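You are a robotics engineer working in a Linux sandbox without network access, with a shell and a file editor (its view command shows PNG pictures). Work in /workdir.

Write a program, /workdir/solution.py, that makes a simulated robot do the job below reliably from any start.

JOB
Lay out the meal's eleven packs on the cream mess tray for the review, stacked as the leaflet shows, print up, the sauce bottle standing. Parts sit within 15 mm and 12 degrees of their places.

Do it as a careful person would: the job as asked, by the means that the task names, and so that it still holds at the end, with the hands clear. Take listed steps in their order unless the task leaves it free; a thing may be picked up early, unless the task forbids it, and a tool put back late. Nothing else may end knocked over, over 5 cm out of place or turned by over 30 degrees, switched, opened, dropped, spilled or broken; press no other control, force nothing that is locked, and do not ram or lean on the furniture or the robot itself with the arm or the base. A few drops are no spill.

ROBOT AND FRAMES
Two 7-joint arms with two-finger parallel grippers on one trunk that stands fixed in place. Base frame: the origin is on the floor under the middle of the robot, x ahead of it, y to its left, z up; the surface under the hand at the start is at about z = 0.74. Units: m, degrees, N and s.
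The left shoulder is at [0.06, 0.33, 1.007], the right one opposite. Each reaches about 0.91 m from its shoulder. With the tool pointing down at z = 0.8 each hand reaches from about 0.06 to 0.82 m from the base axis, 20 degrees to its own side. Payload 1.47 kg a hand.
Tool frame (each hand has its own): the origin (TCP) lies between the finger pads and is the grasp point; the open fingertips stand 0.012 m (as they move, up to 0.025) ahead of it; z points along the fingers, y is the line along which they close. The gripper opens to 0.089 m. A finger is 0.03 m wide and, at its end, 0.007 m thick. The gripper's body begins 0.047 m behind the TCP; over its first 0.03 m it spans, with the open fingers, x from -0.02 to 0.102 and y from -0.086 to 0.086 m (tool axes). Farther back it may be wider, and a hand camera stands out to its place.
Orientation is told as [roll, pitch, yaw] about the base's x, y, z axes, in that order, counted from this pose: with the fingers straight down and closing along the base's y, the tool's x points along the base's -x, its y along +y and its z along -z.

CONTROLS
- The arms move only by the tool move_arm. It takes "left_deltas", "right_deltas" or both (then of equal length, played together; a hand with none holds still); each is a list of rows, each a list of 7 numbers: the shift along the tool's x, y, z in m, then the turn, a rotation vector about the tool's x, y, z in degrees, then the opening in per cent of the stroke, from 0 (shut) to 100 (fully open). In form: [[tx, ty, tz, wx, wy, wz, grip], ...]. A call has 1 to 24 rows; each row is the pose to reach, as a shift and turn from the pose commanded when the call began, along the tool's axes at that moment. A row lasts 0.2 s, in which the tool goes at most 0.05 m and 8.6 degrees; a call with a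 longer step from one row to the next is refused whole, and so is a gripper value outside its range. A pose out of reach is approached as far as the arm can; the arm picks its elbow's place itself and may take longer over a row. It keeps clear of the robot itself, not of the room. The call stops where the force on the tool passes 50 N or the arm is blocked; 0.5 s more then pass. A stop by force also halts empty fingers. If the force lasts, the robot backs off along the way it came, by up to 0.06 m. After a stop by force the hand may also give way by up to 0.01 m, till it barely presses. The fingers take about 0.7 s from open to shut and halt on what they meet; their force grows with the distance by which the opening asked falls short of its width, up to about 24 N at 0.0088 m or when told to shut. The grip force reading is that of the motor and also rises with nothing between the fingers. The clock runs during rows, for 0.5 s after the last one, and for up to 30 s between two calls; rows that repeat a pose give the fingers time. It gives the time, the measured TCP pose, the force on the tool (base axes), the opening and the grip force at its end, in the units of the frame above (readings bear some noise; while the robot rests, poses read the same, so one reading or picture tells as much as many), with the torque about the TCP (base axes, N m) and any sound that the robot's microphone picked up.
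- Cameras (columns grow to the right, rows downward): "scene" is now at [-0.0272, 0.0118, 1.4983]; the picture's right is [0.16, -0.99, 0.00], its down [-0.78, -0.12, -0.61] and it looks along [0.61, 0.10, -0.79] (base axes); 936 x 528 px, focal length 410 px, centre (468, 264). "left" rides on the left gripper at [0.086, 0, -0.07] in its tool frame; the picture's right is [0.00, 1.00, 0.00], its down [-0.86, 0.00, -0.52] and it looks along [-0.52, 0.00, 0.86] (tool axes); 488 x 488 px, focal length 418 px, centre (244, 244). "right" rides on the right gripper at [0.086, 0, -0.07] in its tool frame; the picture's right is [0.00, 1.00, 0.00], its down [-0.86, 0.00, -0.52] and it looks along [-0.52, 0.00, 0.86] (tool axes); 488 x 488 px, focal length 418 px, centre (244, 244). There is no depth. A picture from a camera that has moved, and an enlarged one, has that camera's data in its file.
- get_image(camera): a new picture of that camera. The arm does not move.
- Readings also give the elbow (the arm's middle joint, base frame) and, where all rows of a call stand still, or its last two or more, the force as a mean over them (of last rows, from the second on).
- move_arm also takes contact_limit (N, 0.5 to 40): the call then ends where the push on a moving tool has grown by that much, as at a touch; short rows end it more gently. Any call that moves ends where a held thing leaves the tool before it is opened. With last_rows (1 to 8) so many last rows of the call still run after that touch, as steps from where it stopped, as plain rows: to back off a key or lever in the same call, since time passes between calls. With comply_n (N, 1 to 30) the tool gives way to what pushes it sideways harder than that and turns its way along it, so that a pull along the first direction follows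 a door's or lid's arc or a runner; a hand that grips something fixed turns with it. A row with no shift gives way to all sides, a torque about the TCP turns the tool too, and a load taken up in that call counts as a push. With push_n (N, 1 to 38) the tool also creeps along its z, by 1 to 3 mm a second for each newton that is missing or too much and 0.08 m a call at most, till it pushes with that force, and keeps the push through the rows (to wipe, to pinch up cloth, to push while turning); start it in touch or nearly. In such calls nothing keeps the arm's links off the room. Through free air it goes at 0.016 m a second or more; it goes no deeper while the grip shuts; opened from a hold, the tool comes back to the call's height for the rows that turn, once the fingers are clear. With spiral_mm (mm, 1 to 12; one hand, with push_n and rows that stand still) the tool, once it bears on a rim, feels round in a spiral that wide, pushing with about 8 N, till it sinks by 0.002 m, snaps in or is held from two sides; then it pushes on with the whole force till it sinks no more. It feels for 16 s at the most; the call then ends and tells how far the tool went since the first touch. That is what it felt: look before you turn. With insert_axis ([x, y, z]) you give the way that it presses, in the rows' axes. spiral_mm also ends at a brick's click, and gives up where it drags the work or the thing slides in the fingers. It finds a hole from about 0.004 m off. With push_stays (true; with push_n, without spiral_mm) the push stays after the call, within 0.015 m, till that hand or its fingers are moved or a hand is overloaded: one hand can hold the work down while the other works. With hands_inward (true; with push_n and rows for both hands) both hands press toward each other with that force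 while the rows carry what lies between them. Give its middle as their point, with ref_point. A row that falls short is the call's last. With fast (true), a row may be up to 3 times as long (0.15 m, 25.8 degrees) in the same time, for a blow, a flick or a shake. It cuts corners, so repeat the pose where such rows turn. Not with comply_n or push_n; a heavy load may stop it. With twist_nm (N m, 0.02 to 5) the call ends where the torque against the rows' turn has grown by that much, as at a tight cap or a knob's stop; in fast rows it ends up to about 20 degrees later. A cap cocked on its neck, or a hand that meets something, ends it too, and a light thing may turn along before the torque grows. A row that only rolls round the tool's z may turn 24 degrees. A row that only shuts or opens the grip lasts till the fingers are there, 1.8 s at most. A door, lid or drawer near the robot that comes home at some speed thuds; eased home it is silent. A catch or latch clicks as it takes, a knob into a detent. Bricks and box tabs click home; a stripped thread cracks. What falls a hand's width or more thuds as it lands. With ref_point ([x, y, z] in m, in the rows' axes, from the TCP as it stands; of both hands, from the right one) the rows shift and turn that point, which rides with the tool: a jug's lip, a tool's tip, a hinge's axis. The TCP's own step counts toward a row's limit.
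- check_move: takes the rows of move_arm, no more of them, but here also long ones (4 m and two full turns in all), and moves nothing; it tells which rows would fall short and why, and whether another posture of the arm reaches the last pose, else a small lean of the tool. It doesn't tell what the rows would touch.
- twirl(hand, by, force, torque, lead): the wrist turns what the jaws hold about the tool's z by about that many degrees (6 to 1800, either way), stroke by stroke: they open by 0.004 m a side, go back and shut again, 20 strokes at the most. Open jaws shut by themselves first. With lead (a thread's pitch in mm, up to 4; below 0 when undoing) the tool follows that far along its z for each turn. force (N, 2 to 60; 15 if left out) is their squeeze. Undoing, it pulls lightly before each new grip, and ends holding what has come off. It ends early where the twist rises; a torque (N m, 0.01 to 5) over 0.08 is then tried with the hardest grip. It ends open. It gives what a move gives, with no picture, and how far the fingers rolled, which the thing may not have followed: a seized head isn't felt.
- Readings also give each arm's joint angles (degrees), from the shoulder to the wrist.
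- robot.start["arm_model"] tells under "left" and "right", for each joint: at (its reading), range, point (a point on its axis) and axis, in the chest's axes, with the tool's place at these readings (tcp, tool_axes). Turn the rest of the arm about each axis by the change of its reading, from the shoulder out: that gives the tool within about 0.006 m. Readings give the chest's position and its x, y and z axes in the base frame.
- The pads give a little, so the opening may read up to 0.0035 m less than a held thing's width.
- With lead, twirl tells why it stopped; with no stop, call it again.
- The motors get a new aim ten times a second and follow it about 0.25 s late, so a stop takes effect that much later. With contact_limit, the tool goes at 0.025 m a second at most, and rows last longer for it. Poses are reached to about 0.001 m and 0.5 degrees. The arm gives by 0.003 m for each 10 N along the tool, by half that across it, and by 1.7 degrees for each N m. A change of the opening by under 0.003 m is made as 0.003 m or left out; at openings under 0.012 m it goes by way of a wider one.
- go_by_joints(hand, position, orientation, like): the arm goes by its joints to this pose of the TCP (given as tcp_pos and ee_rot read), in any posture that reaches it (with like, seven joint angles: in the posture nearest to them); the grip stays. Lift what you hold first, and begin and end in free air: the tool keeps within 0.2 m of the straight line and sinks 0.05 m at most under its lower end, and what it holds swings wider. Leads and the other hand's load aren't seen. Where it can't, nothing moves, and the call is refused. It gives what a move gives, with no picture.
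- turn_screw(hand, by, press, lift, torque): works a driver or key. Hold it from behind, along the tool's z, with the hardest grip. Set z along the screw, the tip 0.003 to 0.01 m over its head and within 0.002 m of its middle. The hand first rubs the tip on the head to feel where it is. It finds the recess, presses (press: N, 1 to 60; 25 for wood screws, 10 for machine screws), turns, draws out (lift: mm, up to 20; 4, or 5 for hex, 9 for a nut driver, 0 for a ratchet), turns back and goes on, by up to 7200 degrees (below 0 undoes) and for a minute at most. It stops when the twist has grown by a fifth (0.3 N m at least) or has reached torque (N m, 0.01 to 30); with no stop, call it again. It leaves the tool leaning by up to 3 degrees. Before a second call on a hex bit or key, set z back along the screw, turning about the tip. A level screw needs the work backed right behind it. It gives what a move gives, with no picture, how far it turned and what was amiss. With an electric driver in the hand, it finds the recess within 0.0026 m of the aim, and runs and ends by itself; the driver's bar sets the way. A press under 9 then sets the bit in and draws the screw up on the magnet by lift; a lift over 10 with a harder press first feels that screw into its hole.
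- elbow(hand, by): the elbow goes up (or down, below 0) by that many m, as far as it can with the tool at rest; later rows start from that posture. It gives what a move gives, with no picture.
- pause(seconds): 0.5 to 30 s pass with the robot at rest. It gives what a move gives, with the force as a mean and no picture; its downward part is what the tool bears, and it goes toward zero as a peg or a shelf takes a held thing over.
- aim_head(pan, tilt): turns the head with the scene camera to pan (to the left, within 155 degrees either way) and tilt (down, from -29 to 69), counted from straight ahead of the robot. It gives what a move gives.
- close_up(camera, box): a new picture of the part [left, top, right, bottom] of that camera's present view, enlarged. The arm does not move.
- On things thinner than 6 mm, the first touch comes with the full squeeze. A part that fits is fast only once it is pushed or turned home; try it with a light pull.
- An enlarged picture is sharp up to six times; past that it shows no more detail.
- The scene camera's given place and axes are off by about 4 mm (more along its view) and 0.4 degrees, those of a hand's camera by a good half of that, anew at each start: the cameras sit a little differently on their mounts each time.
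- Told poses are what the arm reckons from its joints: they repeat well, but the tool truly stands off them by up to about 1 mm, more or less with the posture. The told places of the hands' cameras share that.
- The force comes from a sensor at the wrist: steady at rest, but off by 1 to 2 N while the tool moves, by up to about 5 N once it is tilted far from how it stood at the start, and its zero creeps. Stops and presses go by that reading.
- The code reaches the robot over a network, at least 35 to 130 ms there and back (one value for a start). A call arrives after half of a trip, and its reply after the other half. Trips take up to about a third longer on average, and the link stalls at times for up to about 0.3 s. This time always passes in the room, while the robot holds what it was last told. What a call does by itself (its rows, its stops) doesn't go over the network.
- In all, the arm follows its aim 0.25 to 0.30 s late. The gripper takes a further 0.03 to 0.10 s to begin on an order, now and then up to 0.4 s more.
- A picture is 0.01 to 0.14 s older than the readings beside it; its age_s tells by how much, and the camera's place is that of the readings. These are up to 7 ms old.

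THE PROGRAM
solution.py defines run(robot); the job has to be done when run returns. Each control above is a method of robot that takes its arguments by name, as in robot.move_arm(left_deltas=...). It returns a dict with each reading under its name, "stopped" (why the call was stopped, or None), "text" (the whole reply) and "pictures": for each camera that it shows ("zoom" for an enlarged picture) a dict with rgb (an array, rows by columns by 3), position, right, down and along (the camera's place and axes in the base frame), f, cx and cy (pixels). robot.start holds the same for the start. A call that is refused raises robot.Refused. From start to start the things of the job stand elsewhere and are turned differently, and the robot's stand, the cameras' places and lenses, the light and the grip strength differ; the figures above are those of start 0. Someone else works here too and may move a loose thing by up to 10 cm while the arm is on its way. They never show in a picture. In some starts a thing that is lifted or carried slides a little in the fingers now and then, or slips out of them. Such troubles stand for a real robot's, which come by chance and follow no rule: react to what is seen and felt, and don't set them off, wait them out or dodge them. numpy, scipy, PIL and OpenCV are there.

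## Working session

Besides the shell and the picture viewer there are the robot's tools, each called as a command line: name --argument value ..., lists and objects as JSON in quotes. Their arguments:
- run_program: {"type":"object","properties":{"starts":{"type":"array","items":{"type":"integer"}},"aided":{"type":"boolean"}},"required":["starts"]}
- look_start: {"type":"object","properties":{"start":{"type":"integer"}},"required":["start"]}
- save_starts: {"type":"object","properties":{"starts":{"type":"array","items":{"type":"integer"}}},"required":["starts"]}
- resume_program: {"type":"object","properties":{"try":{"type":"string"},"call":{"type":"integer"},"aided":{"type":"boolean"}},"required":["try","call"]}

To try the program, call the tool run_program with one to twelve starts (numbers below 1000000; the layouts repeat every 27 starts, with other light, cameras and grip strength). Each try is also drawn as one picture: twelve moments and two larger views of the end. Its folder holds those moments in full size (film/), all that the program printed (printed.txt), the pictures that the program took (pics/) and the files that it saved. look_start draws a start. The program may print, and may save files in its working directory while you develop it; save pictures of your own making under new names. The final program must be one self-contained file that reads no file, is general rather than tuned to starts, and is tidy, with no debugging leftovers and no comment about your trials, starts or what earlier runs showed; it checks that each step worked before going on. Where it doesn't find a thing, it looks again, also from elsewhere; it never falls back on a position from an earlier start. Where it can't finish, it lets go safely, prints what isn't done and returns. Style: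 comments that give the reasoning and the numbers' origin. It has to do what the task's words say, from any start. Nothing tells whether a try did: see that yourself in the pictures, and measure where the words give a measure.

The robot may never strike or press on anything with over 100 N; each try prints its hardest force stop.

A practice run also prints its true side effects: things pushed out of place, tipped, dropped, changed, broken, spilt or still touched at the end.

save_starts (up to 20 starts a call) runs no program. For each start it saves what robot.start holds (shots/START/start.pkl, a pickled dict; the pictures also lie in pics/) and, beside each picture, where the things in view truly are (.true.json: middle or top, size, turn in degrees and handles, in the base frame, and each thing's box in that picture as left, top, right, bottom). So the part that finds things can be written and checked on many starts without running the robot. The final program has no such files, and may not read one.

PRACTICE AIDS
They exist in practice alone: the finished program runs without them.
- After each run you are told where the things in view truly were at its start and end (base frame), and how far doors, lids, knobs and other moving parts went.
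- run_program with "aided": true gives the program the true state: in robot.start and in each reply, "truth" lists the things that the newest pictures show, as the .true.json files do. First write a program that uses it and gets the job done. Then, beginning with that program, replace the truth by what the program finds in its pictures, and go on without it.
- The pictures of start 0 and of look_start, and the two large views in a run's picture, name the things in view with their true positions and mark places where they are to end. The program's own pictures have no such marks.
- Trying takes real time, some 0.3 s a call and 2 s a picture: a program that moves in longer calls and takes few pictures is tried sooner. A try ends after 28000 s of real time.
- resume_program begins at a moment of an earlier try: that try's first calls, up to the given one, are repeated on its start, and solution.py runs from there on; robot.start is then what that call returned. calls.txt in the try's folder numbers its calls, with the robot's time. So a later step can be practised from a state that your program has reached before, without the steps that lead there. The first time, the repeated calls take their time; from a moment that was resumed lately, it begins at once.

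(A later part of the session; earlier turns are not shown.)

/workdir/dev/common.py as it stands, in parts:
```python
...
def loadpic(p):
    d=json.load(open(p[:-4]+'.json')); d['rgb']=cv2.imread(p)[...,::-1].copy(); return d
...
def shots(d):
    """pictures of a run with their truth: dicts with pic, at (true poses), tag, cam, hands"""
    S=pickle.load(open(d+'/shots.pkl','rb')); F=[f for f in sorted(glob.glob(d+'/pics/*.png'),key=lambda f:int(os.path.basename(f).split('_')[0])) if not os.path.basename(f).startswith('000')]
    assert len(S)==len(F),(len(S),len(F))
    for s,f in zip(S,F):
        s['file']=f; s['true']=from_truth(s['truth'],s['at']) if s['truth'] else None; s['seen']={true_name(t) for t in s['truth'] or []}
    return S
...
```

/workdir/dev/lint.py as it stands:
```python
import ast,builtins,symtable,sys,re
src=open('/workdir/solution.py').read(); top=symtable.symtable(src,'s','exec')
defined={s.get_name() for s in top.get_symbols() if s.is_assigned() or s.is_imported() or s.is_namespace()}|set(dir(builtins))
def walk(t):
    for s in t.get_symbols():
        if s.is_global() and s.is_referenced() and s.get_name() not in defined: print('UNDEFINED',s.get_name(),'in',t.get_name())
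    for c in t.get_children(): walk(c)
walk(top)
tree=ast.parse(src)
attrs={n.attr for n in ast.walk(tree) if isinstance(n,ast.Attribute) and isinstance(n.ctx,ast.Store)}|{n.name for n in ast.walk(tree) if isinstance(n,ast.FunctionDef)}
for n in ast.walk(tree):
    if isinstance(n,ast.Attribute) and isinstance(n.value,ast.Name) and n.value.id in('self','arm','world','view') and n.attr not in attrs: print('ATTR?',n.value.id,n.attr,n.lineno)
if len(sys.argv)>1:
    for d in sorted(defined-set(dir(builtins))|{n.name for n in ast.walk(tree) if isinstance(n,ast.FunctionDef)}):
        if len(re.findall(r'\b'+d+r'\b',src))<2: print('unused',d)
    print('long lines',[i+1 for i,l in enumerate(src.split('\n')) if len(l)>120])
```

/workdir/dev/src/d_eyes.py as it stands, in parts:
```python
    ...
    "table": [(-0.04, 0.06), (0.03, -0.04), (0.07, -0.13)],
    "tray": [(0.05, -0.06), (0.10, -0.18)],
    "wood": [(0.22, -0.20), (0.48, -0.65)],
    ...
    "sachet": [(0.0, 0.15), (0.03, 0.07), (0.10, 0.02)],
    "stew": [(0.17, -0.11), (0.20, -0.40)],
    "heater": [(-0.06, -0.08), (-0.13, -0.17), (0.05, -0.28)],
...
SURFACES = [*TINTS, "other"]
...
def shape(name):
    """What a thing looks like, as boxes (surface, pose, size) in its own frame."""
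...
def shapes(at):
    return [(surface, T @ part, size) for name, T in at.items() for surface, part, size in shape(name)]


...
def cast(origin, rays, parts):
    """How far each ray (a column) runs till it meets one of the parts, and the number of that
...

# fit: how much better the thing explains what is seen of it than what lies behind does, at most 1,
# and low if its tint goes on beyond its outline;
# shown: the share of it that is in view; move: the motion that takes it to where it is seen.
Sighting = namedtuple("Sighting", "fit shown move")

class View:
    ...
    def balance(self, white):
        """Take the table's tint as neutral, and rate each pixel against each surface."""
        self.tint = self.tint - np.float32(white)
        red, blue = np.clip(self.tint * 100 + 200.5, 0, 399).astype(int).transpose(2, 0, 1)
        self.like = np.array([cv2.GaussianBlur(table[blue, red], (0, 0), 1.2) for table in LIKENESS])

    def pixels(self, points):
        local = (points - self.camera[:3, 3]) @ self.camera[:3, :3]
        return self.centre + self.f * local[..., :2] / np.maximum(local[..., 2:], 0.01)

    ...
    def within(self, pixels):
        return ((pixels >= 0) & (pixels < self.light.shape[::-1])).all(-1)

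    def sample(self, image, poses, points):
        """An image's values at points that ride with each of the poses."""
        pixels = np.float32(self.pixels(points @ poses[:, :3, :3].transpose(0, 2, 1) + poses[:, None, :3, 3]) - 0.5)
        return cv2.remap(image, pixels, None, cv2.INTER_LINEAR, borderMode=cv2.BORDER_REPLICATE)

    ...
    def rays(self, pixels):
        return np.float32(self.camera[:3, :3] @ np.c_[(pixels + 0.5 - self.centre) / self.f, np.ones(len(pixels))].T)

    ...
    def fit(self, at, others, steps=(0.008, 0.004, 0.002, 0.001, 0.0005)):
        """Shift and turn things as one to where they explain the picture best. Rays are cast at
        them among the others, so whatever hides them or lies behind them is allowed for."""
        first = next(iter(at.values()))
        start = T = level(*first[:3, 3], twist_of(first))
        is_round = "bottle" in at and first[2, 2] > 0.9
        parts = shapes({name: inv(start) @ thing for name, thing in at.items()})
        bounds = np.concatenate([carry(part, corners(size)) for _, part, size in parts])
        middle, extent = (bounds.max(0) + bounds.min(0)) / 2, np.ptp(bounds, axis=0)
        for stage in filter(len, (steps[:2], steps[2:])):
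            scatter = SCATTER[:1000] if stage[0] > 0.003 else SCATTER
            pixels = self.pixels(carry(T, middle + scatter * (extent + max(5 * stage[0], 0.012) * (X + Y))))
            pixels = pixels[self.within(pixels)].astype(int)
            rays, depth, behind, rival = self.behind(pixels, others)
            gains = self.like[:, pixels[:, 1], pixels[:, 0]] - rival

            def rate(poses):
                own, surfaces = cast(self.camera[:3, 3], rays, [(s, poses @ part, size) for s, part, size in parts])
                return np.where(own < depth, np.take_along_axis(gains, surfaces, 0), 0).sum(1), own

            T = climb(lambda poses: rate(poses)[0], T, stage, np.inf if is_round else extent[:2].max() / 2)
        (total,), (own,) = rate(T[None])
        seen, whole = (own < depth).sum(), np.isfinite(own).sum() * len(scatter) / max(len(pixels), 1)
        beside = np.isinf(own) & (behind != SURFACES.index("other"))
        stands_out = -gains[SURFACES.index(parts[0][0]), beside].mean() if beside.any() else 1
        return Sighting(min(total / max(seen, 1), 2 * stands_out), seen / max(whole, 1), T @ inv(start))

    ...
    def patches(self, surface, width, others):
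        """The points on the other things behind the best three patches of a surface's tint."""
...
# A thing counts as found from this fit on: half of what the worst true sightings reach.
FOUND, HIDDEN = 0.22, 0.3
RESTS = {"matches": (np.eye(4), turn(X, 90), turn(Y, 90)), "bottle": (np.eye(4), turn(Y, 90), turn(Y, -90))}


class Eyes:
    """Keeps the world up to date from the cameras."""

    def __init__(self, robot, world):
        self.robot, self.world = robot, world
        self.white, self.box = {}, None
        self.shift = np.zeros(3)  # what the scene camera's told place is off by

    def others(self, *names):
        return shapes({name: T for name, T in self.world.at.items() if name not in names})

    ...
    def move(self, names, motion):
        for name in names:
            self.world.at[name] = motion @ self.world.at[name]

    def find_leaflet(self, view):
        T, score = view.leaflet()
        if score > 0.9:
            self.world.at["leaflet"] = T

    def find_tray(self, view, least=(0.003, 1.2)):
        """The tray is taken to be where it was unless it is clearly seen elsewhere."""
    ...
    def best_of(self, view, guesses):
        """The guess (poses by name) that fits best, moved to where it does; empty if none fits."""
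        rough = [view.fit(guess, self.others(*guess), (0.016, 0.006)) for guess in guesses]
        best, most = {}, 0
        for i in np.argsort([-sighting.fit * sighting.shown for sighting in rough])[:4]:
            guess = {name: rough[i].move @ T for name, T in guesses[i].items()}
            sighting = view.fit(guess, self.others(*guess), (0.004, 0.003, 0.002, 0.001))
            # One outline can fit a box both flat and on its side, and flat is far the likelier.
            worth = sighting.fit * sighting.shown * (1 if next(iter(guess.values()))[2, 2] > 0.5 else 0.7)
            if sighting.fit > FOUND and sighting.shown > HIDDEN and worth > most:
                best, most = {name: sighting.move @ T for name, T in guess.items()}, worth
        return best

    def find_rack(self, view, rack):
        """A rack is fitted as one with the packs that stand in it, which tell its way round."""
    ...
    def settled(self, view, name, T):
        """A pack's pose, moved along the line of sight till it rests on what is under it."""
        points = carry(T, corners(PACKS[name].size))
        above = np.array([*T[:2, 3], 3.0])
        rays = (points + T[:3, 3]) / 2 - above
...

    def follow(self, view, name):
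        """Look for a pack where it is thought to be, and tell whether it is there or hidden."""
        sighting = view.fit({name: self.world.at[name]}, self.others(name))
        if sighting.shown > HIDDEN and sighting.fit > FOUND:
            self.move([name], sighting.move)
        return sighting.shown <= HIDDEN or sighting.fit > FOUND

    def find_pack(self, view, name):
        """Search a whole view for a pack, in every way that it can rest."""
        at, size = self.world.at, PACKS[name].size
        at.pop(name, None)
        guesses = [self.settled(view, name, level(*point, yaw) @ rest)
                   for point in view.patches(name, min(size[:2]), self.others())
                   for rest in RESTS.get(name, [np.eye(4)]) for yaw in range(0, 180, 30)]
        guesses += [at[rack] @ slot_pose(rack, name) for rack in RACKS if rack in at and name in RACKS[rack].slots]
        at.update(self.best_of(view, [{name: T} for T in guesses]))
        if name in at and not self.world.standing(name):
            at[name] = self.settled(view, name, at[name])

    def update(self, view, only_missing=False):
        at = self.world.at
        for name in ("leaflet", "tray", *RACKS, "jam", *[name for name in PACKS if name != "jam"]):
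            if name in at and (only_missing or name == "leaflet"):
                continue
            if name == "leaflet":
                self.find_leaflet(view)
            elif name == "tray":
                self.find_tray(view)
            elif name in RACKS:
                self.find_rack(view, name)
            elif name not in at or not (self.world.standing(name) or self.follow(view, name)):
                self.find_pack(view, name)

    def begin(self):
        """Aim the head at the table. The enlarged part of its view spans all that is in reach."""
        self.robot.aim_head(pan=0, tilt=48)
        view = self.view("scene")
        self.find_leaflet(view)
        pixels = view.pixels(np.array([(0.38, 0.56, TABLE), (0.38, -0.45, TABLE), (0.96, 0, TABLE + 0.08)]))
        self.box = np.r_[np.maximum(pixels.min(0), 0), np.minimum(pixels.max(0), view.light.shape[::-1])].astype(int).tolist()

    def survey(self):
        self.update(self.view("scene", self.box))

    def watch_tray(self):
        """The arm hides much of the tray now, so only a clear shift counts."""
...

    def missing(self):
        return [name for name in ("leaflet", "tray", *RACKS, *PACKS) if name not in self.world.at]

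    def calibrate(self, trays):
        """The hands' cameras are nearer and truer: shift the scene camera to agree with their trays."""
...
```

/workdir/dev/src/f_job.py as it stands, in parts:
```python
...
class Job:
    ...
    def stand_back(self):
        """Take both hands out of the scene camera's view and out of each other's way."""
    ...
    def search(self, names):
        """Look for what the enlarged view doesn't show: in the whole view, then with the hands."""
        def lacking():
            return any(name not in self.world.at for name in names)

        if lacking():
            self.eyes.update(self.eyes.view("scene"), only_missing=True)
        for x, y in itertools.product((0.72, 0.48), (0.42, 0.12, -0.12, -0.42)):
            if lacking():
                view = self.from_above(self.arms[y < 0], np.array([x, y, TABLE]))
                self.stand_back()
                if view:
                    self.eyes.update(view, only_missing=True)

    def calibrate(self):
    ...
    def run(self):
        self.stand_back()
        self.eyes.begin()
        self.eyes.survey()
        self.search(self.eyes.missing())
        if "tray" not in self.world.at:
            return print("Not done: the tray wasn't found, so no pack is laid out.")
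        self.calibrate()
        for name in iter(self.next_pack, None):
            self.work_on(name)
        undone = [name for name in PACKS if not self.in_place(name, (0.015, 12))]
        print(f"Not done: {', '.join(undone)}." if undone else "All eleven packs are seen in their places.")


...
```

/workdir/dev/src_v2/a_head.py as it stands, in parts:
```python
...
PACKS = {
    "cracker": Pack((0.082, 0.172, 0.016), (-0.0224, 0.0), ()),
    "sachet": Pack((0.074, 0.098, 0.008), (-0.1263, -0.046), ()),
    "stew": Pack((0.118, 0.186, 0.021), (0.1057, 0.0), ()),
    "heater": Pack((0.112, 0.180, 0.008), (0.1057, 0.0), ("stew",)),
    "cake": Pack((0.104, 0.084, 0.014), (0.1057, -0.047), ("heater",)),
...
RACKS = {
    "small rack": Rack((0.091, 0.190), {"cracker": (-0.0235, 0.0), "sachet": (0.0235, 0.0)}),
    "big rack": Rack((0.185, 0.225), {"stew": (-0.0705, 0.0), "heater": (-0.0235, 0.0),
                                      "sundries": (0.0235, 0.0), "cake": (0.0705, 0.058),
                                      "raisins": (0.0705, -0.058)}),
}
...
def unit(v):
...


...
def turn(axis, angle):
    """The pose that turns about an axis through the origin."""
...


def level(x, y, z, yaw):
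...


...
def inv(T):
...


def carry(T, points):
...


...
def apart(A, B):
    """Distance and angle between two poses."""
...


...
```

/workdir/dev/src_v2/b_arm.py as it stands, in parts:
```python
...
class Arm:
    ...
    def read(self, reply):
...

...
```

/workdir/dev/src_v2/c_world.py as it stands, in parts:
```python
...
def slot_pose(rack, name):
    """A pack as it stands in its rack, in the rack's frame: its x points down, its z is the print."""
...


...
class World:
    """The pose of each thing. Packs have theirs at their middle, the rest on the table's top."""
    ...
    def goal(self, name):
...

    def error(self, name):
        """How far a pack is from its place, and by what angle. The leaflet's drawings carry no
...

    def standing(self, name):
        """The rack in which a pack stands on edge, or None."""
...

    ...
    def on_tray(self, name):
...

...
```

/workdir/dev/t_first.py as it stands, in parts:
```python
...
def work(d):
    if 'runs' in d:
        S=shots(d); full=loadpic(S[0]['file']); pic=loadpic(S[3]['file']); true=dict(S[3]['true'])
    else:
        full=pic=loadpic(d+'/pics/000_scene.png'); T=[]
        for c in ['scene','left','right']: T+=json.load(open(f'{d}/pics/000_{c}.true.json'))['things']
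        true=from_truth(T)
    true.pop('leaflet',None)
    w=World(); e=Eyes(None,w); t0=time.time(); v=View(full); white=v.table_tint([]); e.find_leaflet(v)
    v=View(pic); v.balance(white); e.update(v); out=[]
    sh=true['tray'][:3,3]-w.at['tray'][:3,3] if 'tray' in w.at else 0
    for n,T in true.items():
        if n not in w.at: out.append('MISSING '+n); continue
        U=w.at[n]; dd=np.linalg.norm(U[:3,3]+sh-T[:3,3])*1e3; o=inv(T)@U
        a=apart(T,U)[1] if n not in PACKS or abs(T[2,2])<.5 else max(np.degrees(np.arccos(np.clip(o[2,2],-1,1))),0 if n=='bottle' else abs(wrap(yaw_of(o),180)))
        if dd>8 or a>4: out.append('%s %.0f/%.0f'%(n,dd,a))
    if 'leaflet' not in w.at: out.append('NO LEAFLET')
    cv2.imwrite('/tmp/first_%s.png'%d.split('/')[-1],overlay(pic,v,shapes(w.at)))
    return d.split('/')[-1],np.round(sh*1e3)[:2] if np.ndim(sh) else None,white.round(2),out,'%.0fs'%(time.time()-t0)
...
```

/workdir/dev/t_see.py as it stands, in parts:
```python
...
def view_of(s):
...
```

View /workdir/dev/v/m.png

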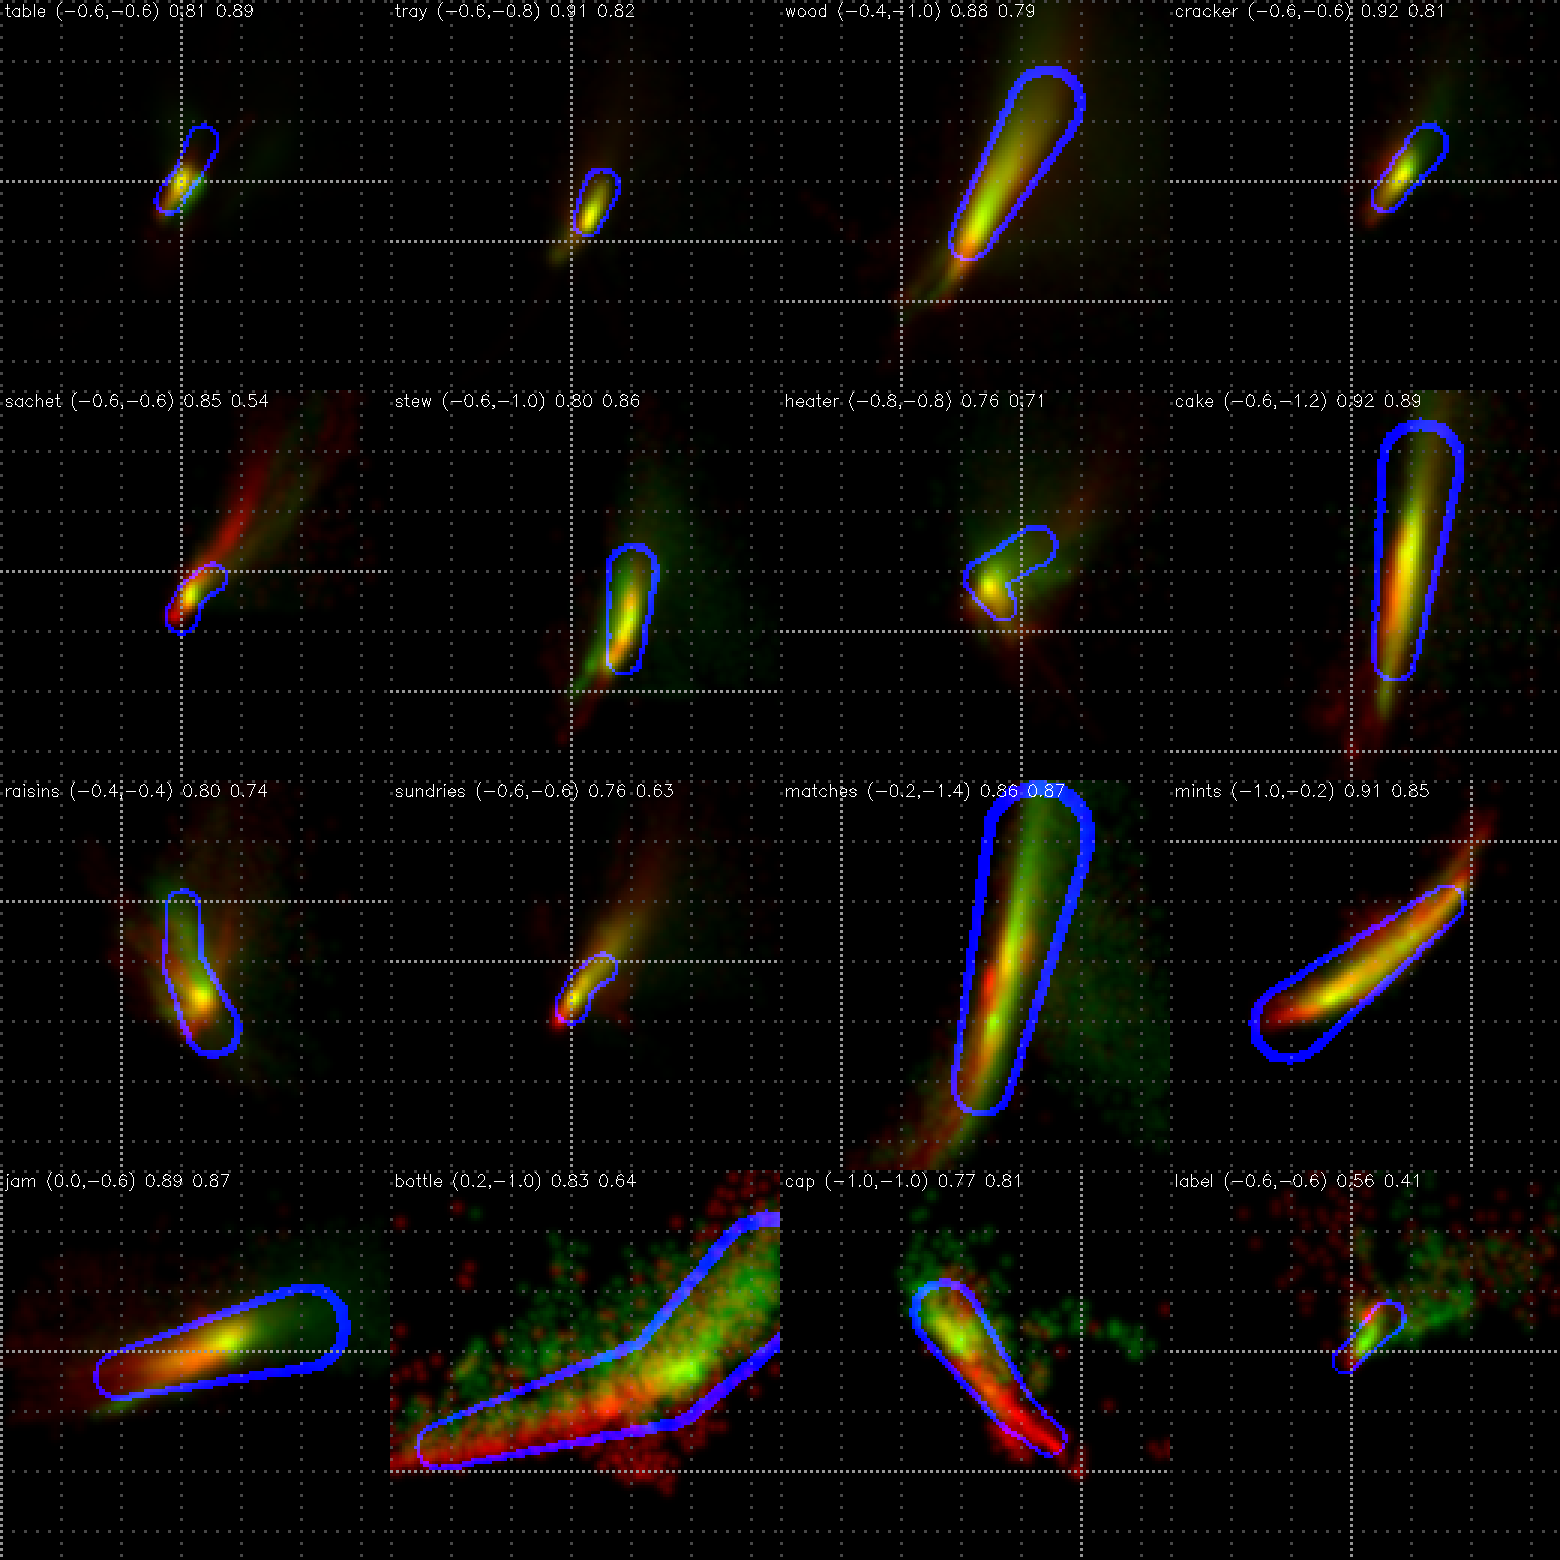

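```bash
cd /workdir/dev; python3 - <<'E'
p='src/d_eyes.py'; s=open(p).read()
s=s.replace('''# fit: how much better the thing explains what is seen of it than what lies behind does, at most 1,
# and low if its tint goes on beyond its outline;
# shown: the share of it that is in view; move: the motion that takes it to where it is seen.
Sighting = namedtuple("Sighting", "fit shown move")''','''# fit: how much better the thing explains what is seen of it than what lies behind does, at most 1;
# bounded: how much worse it explains what is beside it; shown: the share of it that is in view;
# move: the motion that takes it to where it is seen.
Sighting = namedtuple("Sighting", "fit bounded shown move")''')
s=s.replace('''        stands_out = -gains[SURFACES.index(parts[0][0]), beside].mean() if beside.any() else 1
        return Sighting(min(total / max(seen, 1), 2 * stands_out), seen / max(whole, 1), T @ inv(start))''','''        bounded = -gains[SURFACES.index(parts[0][0]), beside].sum() / max(beside.sum(), 1)
        return Sighting(total / max(seen, 1), bounded, seen / max(whole, 1), T @ inv(start))''')
s=s.replace('extent + max(5 * stage[0], 0.012) * (X + Y)','extent + 5 * stage[0] * (X + Y)')
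s=s.replace('''        for i in np.argsort([-sighting.fit * sighting.shown for sighting in rough])[:4]:
''','''        for i in np.argsort([-sighting.fit * sighting.shown * (sighting.bounded > 0.15) for sighting in rough])[:4]:
''').replace('''            if sighting.fit > FOUND and sighting.shown > HIDDEN and worth > most:''','''            if sighting.fit > FOUND and sighting.shown > HIDDEN and rough[i].bounded > 0.15 and worth > most:''')
a=s.index('    def follow(self, view'); b=s.index('    def begin(')
s=s[:a]+'''    def find_pack(self, view, name):
        """Search a whole view for a pack, in every way that it can rest. Tell whether it was found."""
        at, size = self.world.at, PACKS[name].size
        guesses = [self.settled(view, name, level(*point, yaw) @ rest)
                   for point in view.patches(name, min(size[:2]), self.others(name))
                   for rest in RESTS.get(name, [np.eye(4)]) for yaw in range(0, 180, 30)]
        guesses += [at[rack] @ slot_pose(rack, name) for rack in RACKS if rack in at and name in RACKS[rack].slots]
        found = self.best_of(view, [{name: T} for T in guesses])
        at.update(found)
        if found and not self.world.standing(name):
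            at[name] = self.settled(view, name, at[name])
        return bool(found)

    def follow(self, view, name):
        """Look for a pack where it is thought to be, then all over. Tell whether it was seen."""
        before = self.world.at[name]
        sighting = view.fit({name: before}, self.others(name))
        if sighting.shown < HIDDEN:
            return False
        if sighting.fit > FOUND:
            self.move([name], sighting.move)
            if apart(before, self.world.at[name])[0] < 0.015:
                return True
        return self.find_pack(view, name) or sighting.fit > FOUND

    def find(self, view, name):
        if name == "leaflet":
            self.find_leaflet(view)
        elif name == "tray":
            self.find_tray(view)
        elif name in RACKS:
            self.find_rack(view, name)
        elif name not in self.world.at:
            self.find_pack(view, name)
        elif not self.world.standing(name):
            self.follow(view, name)

'''+s[b:]
s=s.replace('''    def survey(self):
        self.update(self.view("scene", self.box))
''','''    def survey(self, handled=None):
        """Look at everything. A pack that has just been handled has to be seen, or it is missing;
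        any other stays where it was unless it is seen elsewhere."""
        view = self.view("scene", self.box)
        if handled in self.world.at and not self.world.standing(handled) and not self.follow(view, handled):
            del self.world.at[handled]
        for name in THINGS[1:]:
            if name != handled or name not in self.world.at:
                self.find(view, name)

    def find_missing(self, view):
        for name in THINGS:
            if name not in self.world.at:
                self.find(view, name)
''')
s=s.replace('''    def missing(self):
        return [name for name in ("leaflet", "tray", *RACKS, *PACKS) if name not in self.world.at]

''','')
s=s.replace('''class Eyes:''','''class Eyes:''').replace('''FOUND, HIDDEN = 0.22, 0.3
''','''FOUND, HIDDEN = 0.22, 0.3
# The big things come first, so that they are known as the background of the small ones.
THINGS = ("leaflet", "tray", *RACKS, *sorted(PACKS, key=lambda name: -np.prod(PACKS[name].size[:2])))
''')
open(p,'w').write(s)
p='src/f_job.py'; s=open(p).read()
s=s.replace('self.eyes.update(self.eyes.view("scene"), only_missing=True)','self.eyes.find_missing(self.eyes.view("scene"))').replace('self.eyes.update(view, only_missing=True)','self.eyes.find_missing(view)').replace('self.search(self.eyes.missing())','self.search(THINGS)')
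s=s.replace('''        self.stand_back()
        self.eyes.survey()

    def run''','''        self.stand_back()
        self.eyes.survey(name)

    def run''')
open(p,'w').write(s)
s=open('t_first.py').read()
s=s.replace('e.update(v)','[e.find(v,n) for n in THINGS[1:] if n not in w.at]').replace("pic=loadpic(S[3]['file']); true=dict(S[3]['true'])","k=1 if S[1]['cam']=='zoom' else 3; pic=loadpic(S[k]['file']); true=dict(S[k]['true'])")
open('t_first.py','w').write(s)
E
cat > t_replay.py <<'E'
"""Replay each survey of recorded runs from the belief at that time; report the handled pack's fit and error."""
exec(open('/workdir/dev/t_see.py').read().split("if __name__")[0])
from multiprocessing import Pool
def work(d):
    S=shots(d); res=[]
    for i,s in enumerate(S):
        tag=s['tag'].split()
        if s['cam']!='zoom' or not tag or not s['true'] or abs(s['hands']['left'][0][1])<.55 or abs(s['hands']['right'][0][1])<.55: continue
        n=tag[-1]; pic,v=view_of(s); v.balance(s['white']['scene']); w=World(); w.at=dict(s['at']); e=Eyes(None,w); e.view=lambda *a:v
        fits=[]; f0=v.fit
        def f(at,*a): fits.append((list(at)[0],f0(at,*a))); return fits[-1][1]
        v.fit=f; t0=time.time(); e.survey(n); true=s['true']; t=World(); t.at=true
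        for k in PACKS:
            if k not in w.at: print(d[-11:],s['n'],'LOST',k); continue
            fs=[g for m,g in fits if m==k]
            if not fs or not w.on_tray(k): continue
            er=(inv(w.goal(k))@w.at[k])[:2,3]-(inv(t.goal(k))@true[k])[:2,3]
            res.append((k,k==n,fs[0].fit,fs[0].shown,*er*1e3,len(fs),time.time()-t0,d[-11:],s['n']))
    return res
if __name__=='__main__':
    R=sum(Pool(2).map(work,sorted(sum([glob.glob('/workdir/runs/'+a) for a in sys.argv[1:]],[]))),[])
    for h in (True,False):
      for k in PACKS:
        rs=[r for r in R if r[0]==k and r[1]==h and r[3]>HIDDEN]
        if not rs: continue
        a=np.array([r[2:8] for r in rs]); e=np.hypot(a[:,2],a[:,3])
        print('%-9s %d %3d fit %.2f/%.2f err rms %.1f max %.1f'%(k,h,len(a),a[:,0].min(),a[:,0].mean(),np.sqrt((e**2).mean()),e.max()),rs[e.argmax()][-2:],'searches',(a[:,4]>1).sum(),'t %.1f'%a[:,5].mean())
E
export OMP_NUM_THREADS=1; time python3 t_replay.py '019_*'; python3 t_first.py 'runs/019_*' 'runs/018_start33'
```

```text
019_start94 166 LOST heater
019_start94 192 LOST stew
019_start94 192 LOST heater
019_start94 218 LOST stew
019_start94 218 LOST heater
019_start94 236 LOST stew
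019_start94 236 LOST heater
019_start94 254 LOST stew
019_start94 254 LOST heater
019_start94 274 LOST stew
019_start94 274 LOST heater
cracker   1   8 fit 0.74/0.82 err rms 1.4 max 2.6 ('019_start88', 35) searches 0 t 0.6
sachet    1   9 fit 0.72/0.78 err rms 2.9 max 5.0 ('019_start94', 50) searches 0 t 0.6
stew      1   8 fit 0.34/0.49 err rms 1.9 max 3.9 ('019_start94', 70) searches 0 t 0.6
heater    1  11 fit 0.38/0.70 err rms 1.3 max 1.8 ('019_start88', 93) searches 2 t 0.7
cake      1  15 fit 0.72/0.86 err rms 1.5 max 2.5 ('019_start93', 130) searches 2 t 0.7
raisins   1  11 fit 0.58/0.72 err rms 1.9 max 3.3 ('019_start96', 141) searches 1 t 0.7
sundries  1  13 fit 0.63/0.85 err rms 1.8 max 3.0 ('019_start91', 154) searches 0 t 0.7
matches   1  10 fit 0.74/0.84 err rms 2.5 max 4.1 ('019_start93', 194) searches 0 t 1.0
mints     1   8 fit 0.68/0.76 err rms 1.8 max 2.6 ('019_start93', 212) searches 0 t 0.8
jam       1   8 fit 0.78/0.87 err rms 1.2 max 2.3 ('019_start93', 229) searches 0 t 0.8
bottle    1   8 fit 0.29/0.41 err rms 2.5 max 4.8 ('019_start93', 248) searches 0 t 0.8
cracker   0 102 fit 0.60/0.80 err rms 1.3 max 2.7 ('019_start88', 149) searches 0 t 0.7
sachet    0  93 fit 0.64/0.76 err rms 2.6 max 5.2 ('019_start93', 194) searches 0 t 0.8
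stew      0   2 fit 0.14/0.35 err rms 6.5 max 8.5 ('019_start93', 101) searches 1 t 1.6
heater    0  15 fit 0.11/0.59 err rms 1.6 max 3.0 ('019_start81', 131) searches 1 t 0.7
cake      0  54 fit 0.69/0.79 err rms 8.2 max 26.5 ('019_start94', 274) searches 6 t 0.8
raisins   0  44 fit 0.30/0.60 err rms 1.7 max 3.4 ('019_start96', 170) searches 0 t 0.8
sundries  0  29 fit 0.65/0.85 err rms 1.8 max 3.0 ('019_start91', 232) searches 0 t 0.7
matches   0  24 fit 0.74/0.84 err rms 2.4 max 4.1 ('019_start93', 212) searches 0 t 0.8
mints     0  16 fit 0.68/0.75 err rms 1.8 max 3.0 ('019_start93', 229) searches 0 t 0.8
jam       0   8 fit 0.78/0.88 err rms 1.2 max 2.3 ('019_start93', 248) searches 0 t 0.8
019_start81 [16.  1.] [ 0.07 -0.17] [] 8s
019_start83 [-5. -2.] [ 0.02 -0.12] [] 7s
019_start84 [ 2. -1.] [ 0.03 -0.06] [] 7s
019_start88 [-0. -3.] [ 0.09 -0.23] [] 7s
019_start91 [13.  1.] [ 0.11 -0.19] [] 8s
019_start93 [ 1. -1.] [ 0.01 -0.12] [] 7s
019_start94 [5. 1.] [ 0.06 -0.18] [] 9s
019_start96 [-5. 10.] [ 0.01 -0.16] [] 8s
018_start33 [7. 4.] [ 0.04 -0.16] [] 8s
real	0m50.308s
user	1m34.809s
sys	0m2.866s
```

```bash
cd /workdir/dev; cat > t_tint.py <<'E'
exec(open('/workdir/dev/t_see.py').read().split("if __name__")[0])
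from multiprocessing import Pool
def work(d):
    S=shots(d); H=np.zeros((2,len(SURFACES),400,400)); white=S[-1]['white']; per={}
    for i,s in enumerate(S):
        hand=s['cam'] in('left','right')
        if not s['true'] or not hand and (abs(s['hands']['left'][0][1])<.55 or abs(s['hands']['right'][0][1])<.55): continue
        pic,v=view_of(s)
        if not hand: v.camera[:3,3]+=S[-1]['shift']-s['shift']
        t=v.tint-white[s['cam'] if hand else 'scene']; h,w=v.light.shape; k=3 if hand else 2
        g=np.mgrid[:h:k,:w:k]; px=g.reshape(2,-1)[::-1].T
        lab=cast(v.camera[:3,3],v.rays(px),v.fixed+shapes(s['true']))[1].reshape(g.shape[1:]); t=np.clip(t[::k,::k]*100+200.5,0,399).astype(int)
        for c in np.unique(lab):
            m=cv2.erode(np.uint8(lab==c),np.ones((3,3),np.uint8))>0
            if m.sum()>3: np.add.at(H[int(hand),c],(t[m][:,1],t[m][:,0]),min(1,300/m.sum()))
            if not hand and m.sum()>800 and SURFACES[c] in('stew','tray') and (SURFACES[c]=='tray' or abs(s['true']['stew'][2,2])>.5): per[SURFACES[c]]=(np.median(t[m],0)/100-2).round(2)
    print(d[-11:],per)
    return H
if __name__=='__main__':
    runs=sorted(sum([glob.glob('/workdir/runs/'+a) for a in sys.argv[1:]],[]))
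    H=sum(Pool(2).map(work,runs)); np.save('/tmp/H.npy',H)
E
export OMP_NUM_THREADS=1; python3 t_tint.py '019_*'; grep -h "RESULT" ../runs/019_*/log.txt | awk '{print $4,$5,$7,$8,$9,$10}' | sort | awk '{printf "%s; ", $0}' | fold -w 220
```

```text
019_start83 {'tray': array([ 0.05, -0.08]), 'stew': array([ 0.15, -0.16])}
019_start84 {'tray': array([ 0.06, -0.08]), 'stew': array([ 0.15, -0.12])}
019_start93 {'tray': array([ 0.05, -0.07]), 'stew': array([ 0.17, -0.19])}
019_start96 {'tray': array([ 0.04, -0.05]), 'stew': array([ 0.15, -0.13])}
019_start81 {'tray': array([ 0.03, -0.06]), 'stew': array([ 0.16, -0.16])}
019_start88 {'tray': array([ 0.05, -0.08]), 'stew': array([ 0.15, -0.13])}
019_start91 {'tray': array([ 0.05, -0.08]), 'stew': array([ 0.17, -0.17])}
019_start94 {'tray': array([ 0.04, -0.07]), 'stew': array([ 0.17, -0.21])}
bottle(-1 3/0) (0 1 -0/0) ; bottle(-2 0/0) (-2 -0 -0/0) ; bottle(-2 0/0) (1 0 -0/0) ; bottle(-3 1/0) (-2 -0 -0/0) ; bottle(-3 1/0) (-3 1 -0/0) ; bottle(0 2/0) (1 1 -0/0) ; bottle(2 -1/0) (-3 -1 -0/0) ; bottle(3 1/0) (-0 
-1 -0/0) ; cake(-1 -0/0) (-1 0 0/0) ; cake(-1 -4/1) (0 -3 0/0) ; cake(-1 2/0) (-1 2 0/0) ; cake(-10 3/0) (-8 3 0/0) ; cake(-11 1/0) (-11 1 0/0) ; cake(-11 3/1) (-10 0 0/0) ; cake(0 -4/1) (0 -4 0/1) ; cake(1 0/0) (2 2 0/0
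) ; cake(1 1/1) (2 0 0/0) ; cake(1 4/2) (1 6 0/0) ; cake(13 2/1) (15 4 0/1) ; cake(15 -5/0) (13 -2 0/0) ; cake(2 -0/1) (2 -1 0/0) ; cake(7 -8/0) (8 -6 0/0) ; cracker(-1 -3/1) (-1 -3 0/0) ; cracker(-1 1/1) (-1 1 0/0) ; cr
acker(-3 2/0) (-3 2 0/0) ; cracker(-4 -1/0) (-4 -2 0/0) ; cracker(0 -3/0) (-2 -3 0/0) ; cracker(3 -2/0) (3 -3 0/1) ; cracker(5 0/0) (4 -0 0/0) ; cracker(6 -2/0) (7 -3 0/0) ; heater(-0 1/0) (1 2 0/0) ; heater(-1 -1/0) (-1
 -1 0/0) ; heater(-2 2/0) (-3 2 0/0) ; heater(-6 1/0) (-5 3 0/0) ; heater(-9 -0/0) (-8 -0 0/1) ; heater(1 1/0) (-0 1 0/1) ; heater(19 4/1) (19 3 0/0) ; heater(2 1/0) (1 -1 0/0) ; heater(22 1/0) (23 4 0/0) ; heater(4 -1/1
) (4 -2 0/0) ; heater(7 -0/0) (5 -1 0/0) ; jam(-0 1/0) (0 2 0/0) ; jam(-1 -0/1) (-0 1 0/0) ; jam(-1 -2/2) (-2 -1 0/0) ; jam(0 -0/1) (1 -0 0/0) ; jam(1 -1/1) (1 -1 0/0) ; jam(1 1/0) (-2 1 0/0) ; jam(1 2/1) (0 2 0/0) ; jam
(3 3/1) (2 3 0/0) ; matches(-0 1/1) (-0 -1 0/1) ; matches(-1 -2/1) (-1 -0 0/1) ; matches(-1 2/0) (-0 -1 0/1) ; matches(-1 2/0) (-0 -1 0/1) ; matches(-2 -1/0) (-1 -1 0/0) ; matches(-2 1/0) (-1 2 0/0) ; matches(-3 -1/0) (-
2 1 0/0) ; matches(-3 0/1) (-2 1 0/0) ; matches(1 0/1) (-2 -1 0/0) ; matches(1 3/0) (1 1 0/0) ; matches(116 -164/61) (106 -168 -11/27) ; mints(-1 -0/0) (-1 -1 0/0) ; mints(-2 -0/0) (-1 0 0/0) ; mints(-4 0/0) (-2 0 0/0) ;
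 mints(-4 1/1) (-2 1 0/0) ; mints(-4 1/1) (-3 1 0/1) ; mints(1 2/0) (2 0 0/0) ; mints(1 2/1) (1 -0 0/0) ; mints(2 1/1) (-0 0 0/1) ; raisins(-0 2/1) (-0 -0 0/0) ; raisins(-1 -0/1) (2 -2 0/0) ; raisins(-1 -2/0) (1 0 0/0) ;
 raisins(-14 -0/1) (-13 -1 0/0) ; raisins(-16 1/1) (-13 -0 0/0) ; raisins(-5 -1/1) (-4 0 0/1) ; raisins(1 -1/0) (2 -2 0/0) ; raisins(10 1/0) (10 0 0/0) ; raisins(11 0/0) (11 1 0/0) ; raisins(5 -3/1) (3 -2 0/0) ; raisins(
6 1/0) (6 0 0/0) ; sachet(-4 1/1) (-3 -4 0/1) ; sachet(-4 4/0) (-5 3 0/0) ; sachet(10 1/0) (7 0 0/0) ; sachet(2 1/0) (4 0 0/0) ; sachet(3 -0/1) (-1 -2 0/0) ; sachet(3 1/0) (4 1 0/0) ; sachet(3 1/0) (4 2 0/0) ; sachet(6 -
0/0) (7 -0 0/0) ; sachet(6 -3/1) (7 -2 0/0) ; stew(-2 2/0) (-3 1 -0/0) ; stew(-3 1/0) (-3 0 -0/0) ; stew(-3 2/0) (-2 -1 -0/1) ; stew(-4 3/1) (-5 1 -0/0) ; stew(-6 -1/1) (-3 -0 -0/1) ; stew(1 -3/1) (1 -2 -0/1) ; stew(2 2/
1) (1 2 -0/0) ; stew(3 -1/0) (2 -1 -0/0) ; sundries(-0 -1/1) (-1 -4 0/1) ; sundries(-0 -1/2) (1 -1 0/0) ; sundries(-0 0/0) (1 0 0/0) ; sundries(-11 2/1) (-10 0 0/1) ; sundries(-12 1/0) (-10 2 0/0) ; sundries(-6 -1/0) (-6
 0 0/1) ; sundries(-8 -0/0) (-8 0 0/0) ; sundries(1 -0/0) (2 2 0/1) ; sundries(1 -0/1) (1 -1 0/0) ; sundries(1 -1/1) (1 -2 0/1) ; sundries(10 -0/1) (9 -2 0/0) ; sundries(10 -4/1) (11 -4 0/1) ; sundries(10 1/0) (9 -2 0/0)
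 ; 
```

```bash
cd /workdir/dev; sed -i 's/"tray": \[(0.05, -0.06), (0.10, -0.18)\]/"tray": [(0.04, -0.05), (0.08, -0.17)]/; s/"stew": \[(0.17, -0.11), (0.20, -0.40)\]/"stew": [(0.15, -0.11), (0.18, -0.20), (0.20, -0.40)]/' src/d_eyes.py
cat > /tmp/a.py <<'E'
exec(open('/workdir/dev/t_see.py').read().split("if __name__")[0])
from collections import defaultdict
R=defaultdict(list); ims=[]
def ink(v,T,size):
    g=np.mgrid[-.38:.38:24j,-.38:.38:24j].reshape(2,-1).T
    pts=np.c_[g*size[:2],np.full(len(g),size[2]/2)]
    if not v.within(v.pixels(carry(T,pts))).all(): return None
    f=v.sample(v.light,T[None],pts).reshape(24,24)
    return np.abs(f-cv2.medianBlur(f,5)).mean(), np.std(f-cv2.GaussianBlur(f,(0,0),3)),f
for d in sorted(glob.glob('/workdir/runs/019_*')):
    S=shots(d)
    for s in S:
        tag=s['tag'].split(); hand=s['cam'] in('left','right')
        if not tag or not s['true'] or not hand and (abs(s['hands']['left'][0][1])<.55 or abs(s['hands']['right'][0][1])<.55): continue
        n=tag[-1]
        if n=='bottle' or n not in s['at'] or abs(s['true'][n][2,2])<.5: continue
        pic,v=view_of(s); size=np.array(PACKS[n].size); w=World(); w.at=dict(S[min(S.index(s)+1,len(S)-1)]['at'])
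        if n not in w.at: continue
        for a in (0,90,-90):
            if a and n not in('mints','matches'): continue
            T=w.at[n]@turn(X,a); sz=size if a==0 else size[[0,2,1]]
            facing=unit(v.camera[:3,3]-T[:3,3])@T[:3,2]
            if facing<.35: continue
            r=ink(v,T,sz)
            if r: R[(n,'hand' if hand else 'scene','side' if a else 'top')].append(r[:2])
for k in sorted(R): a=np.array(R[k]); print(k,len(a),'med %.3f..%.3f  std %.3f..%.3f'%(a[:,0].min(),a[:,0].max(),a[:,1].min(),a[:,1].max()))
E
python3 /tmp/a.py
```

```text
('cake', 'hand', 'top') 6 med 0.108..0.190  std 0.197..0.328
('cake', 'scene', 'top') 14 med 0.097..0.158  std 0.167..0.289
('cracker', 'scene', 'top') 8 med 0.139..0.202  std 0.205..0.285
('heater', 'hand', 'top') 2 med 0.170..0.177  std 0.293..0.347
('heater', 'scene', 'top') 11 med 0.109..0.188  std 0.174..0.319
('jam', 'hand', 'top') 8 med 0.101..0.169  std 0.174..0.271
('jam', 'scene', 'top') 8 med 0.090..0.149  std 0.152..0.245
('matches', 'hand', 'side') 3 med 0.017..0.028  std 0.032..0.099
('matches', 'hand', 'top') 16 med 0.028..0.220  std 0.135..0.412
('matches', 'scene', 'side') 8 med 0.014..0.028  std 0.036..0.163
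('matches', 'scene', 'top') 13 med 0.060..0.138  std 0.154..0.314
('mints', 'hand', 'top') 8 med 0.059..0.103  std 0.187..0.224
('mints', 'scene', 'side') 3 med 0.013..0.032  std 0.043..0.063
('mints', 'scene', 'top') 8 med 0.033..0.046  std 0.124..0.149
('raisins', 'hand', 'top') 4 med 0.167..0.199  std 0.270..0.329
('raisins', 'scene', 'top') 12 med 0.065..0.144  std 0.172..0.253
('sachet', 'hand', 'top') 1 med 0.180..0.180  std 0.338..0.338
('sachet', 'scene', 'top') 9 med 0.116..0.205  std 0.189..0.383
('stew', 'scene', 'top') 8 med 0.077..0.161  std 0.148..0.246
('sundries', 'hand', 'top') 6 med 0.169..0.236  std 0.290..0.455
('sundries', 'scene', 'top') 13 med 0.144..0.206  std 0.241..0.339
```

```bash
cd /workdir/dev; ls; wc -l src/*; cat build.sh
```

```text
base.py
build.sh
common.py
exp1.py
exp1lib.py
exp2.py
exp3.py
exp4.py
exp5.py
harness.py
ik.py
leaflets.json
lint.py
plot.py
src
src_v1
src_v2
t_close.py
t_col.py
t_dry.py
t_err.py
t_first.py
t_fit.py
t_ik.py
t_leaf.py
t_plan.py
t_ref.py
t_replay.py
t_see.py
t_tint.py
t_tintplot.py
t_tray.py
t_why.py
t_why2.py
truthlib.py
v
  143 src/a_head.py
  239 src/b_arm.py
   93 src/c_world.py
  441 src/d_eyes.py
  196 src/e_plan.py
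  278 src/f_job.py
 1390 total
#!/bin/bash
# build.sh final | dev [hookfile]
cd /workdir; cat dev/src/*.py > solution.py
if [ "$1" != final ]; then
  cat dev/truthlib.py dev/harness.py >> solution.py
  python3 -c "import sys;print('HOOK =',repr(open(sys.argv[1]).read() if len(sys.argv)>1 else ''))" $2 >> solution.py
  python3 dev/lint.py
else python3 dev/lint.py v; fi
wc -l solution.py
```

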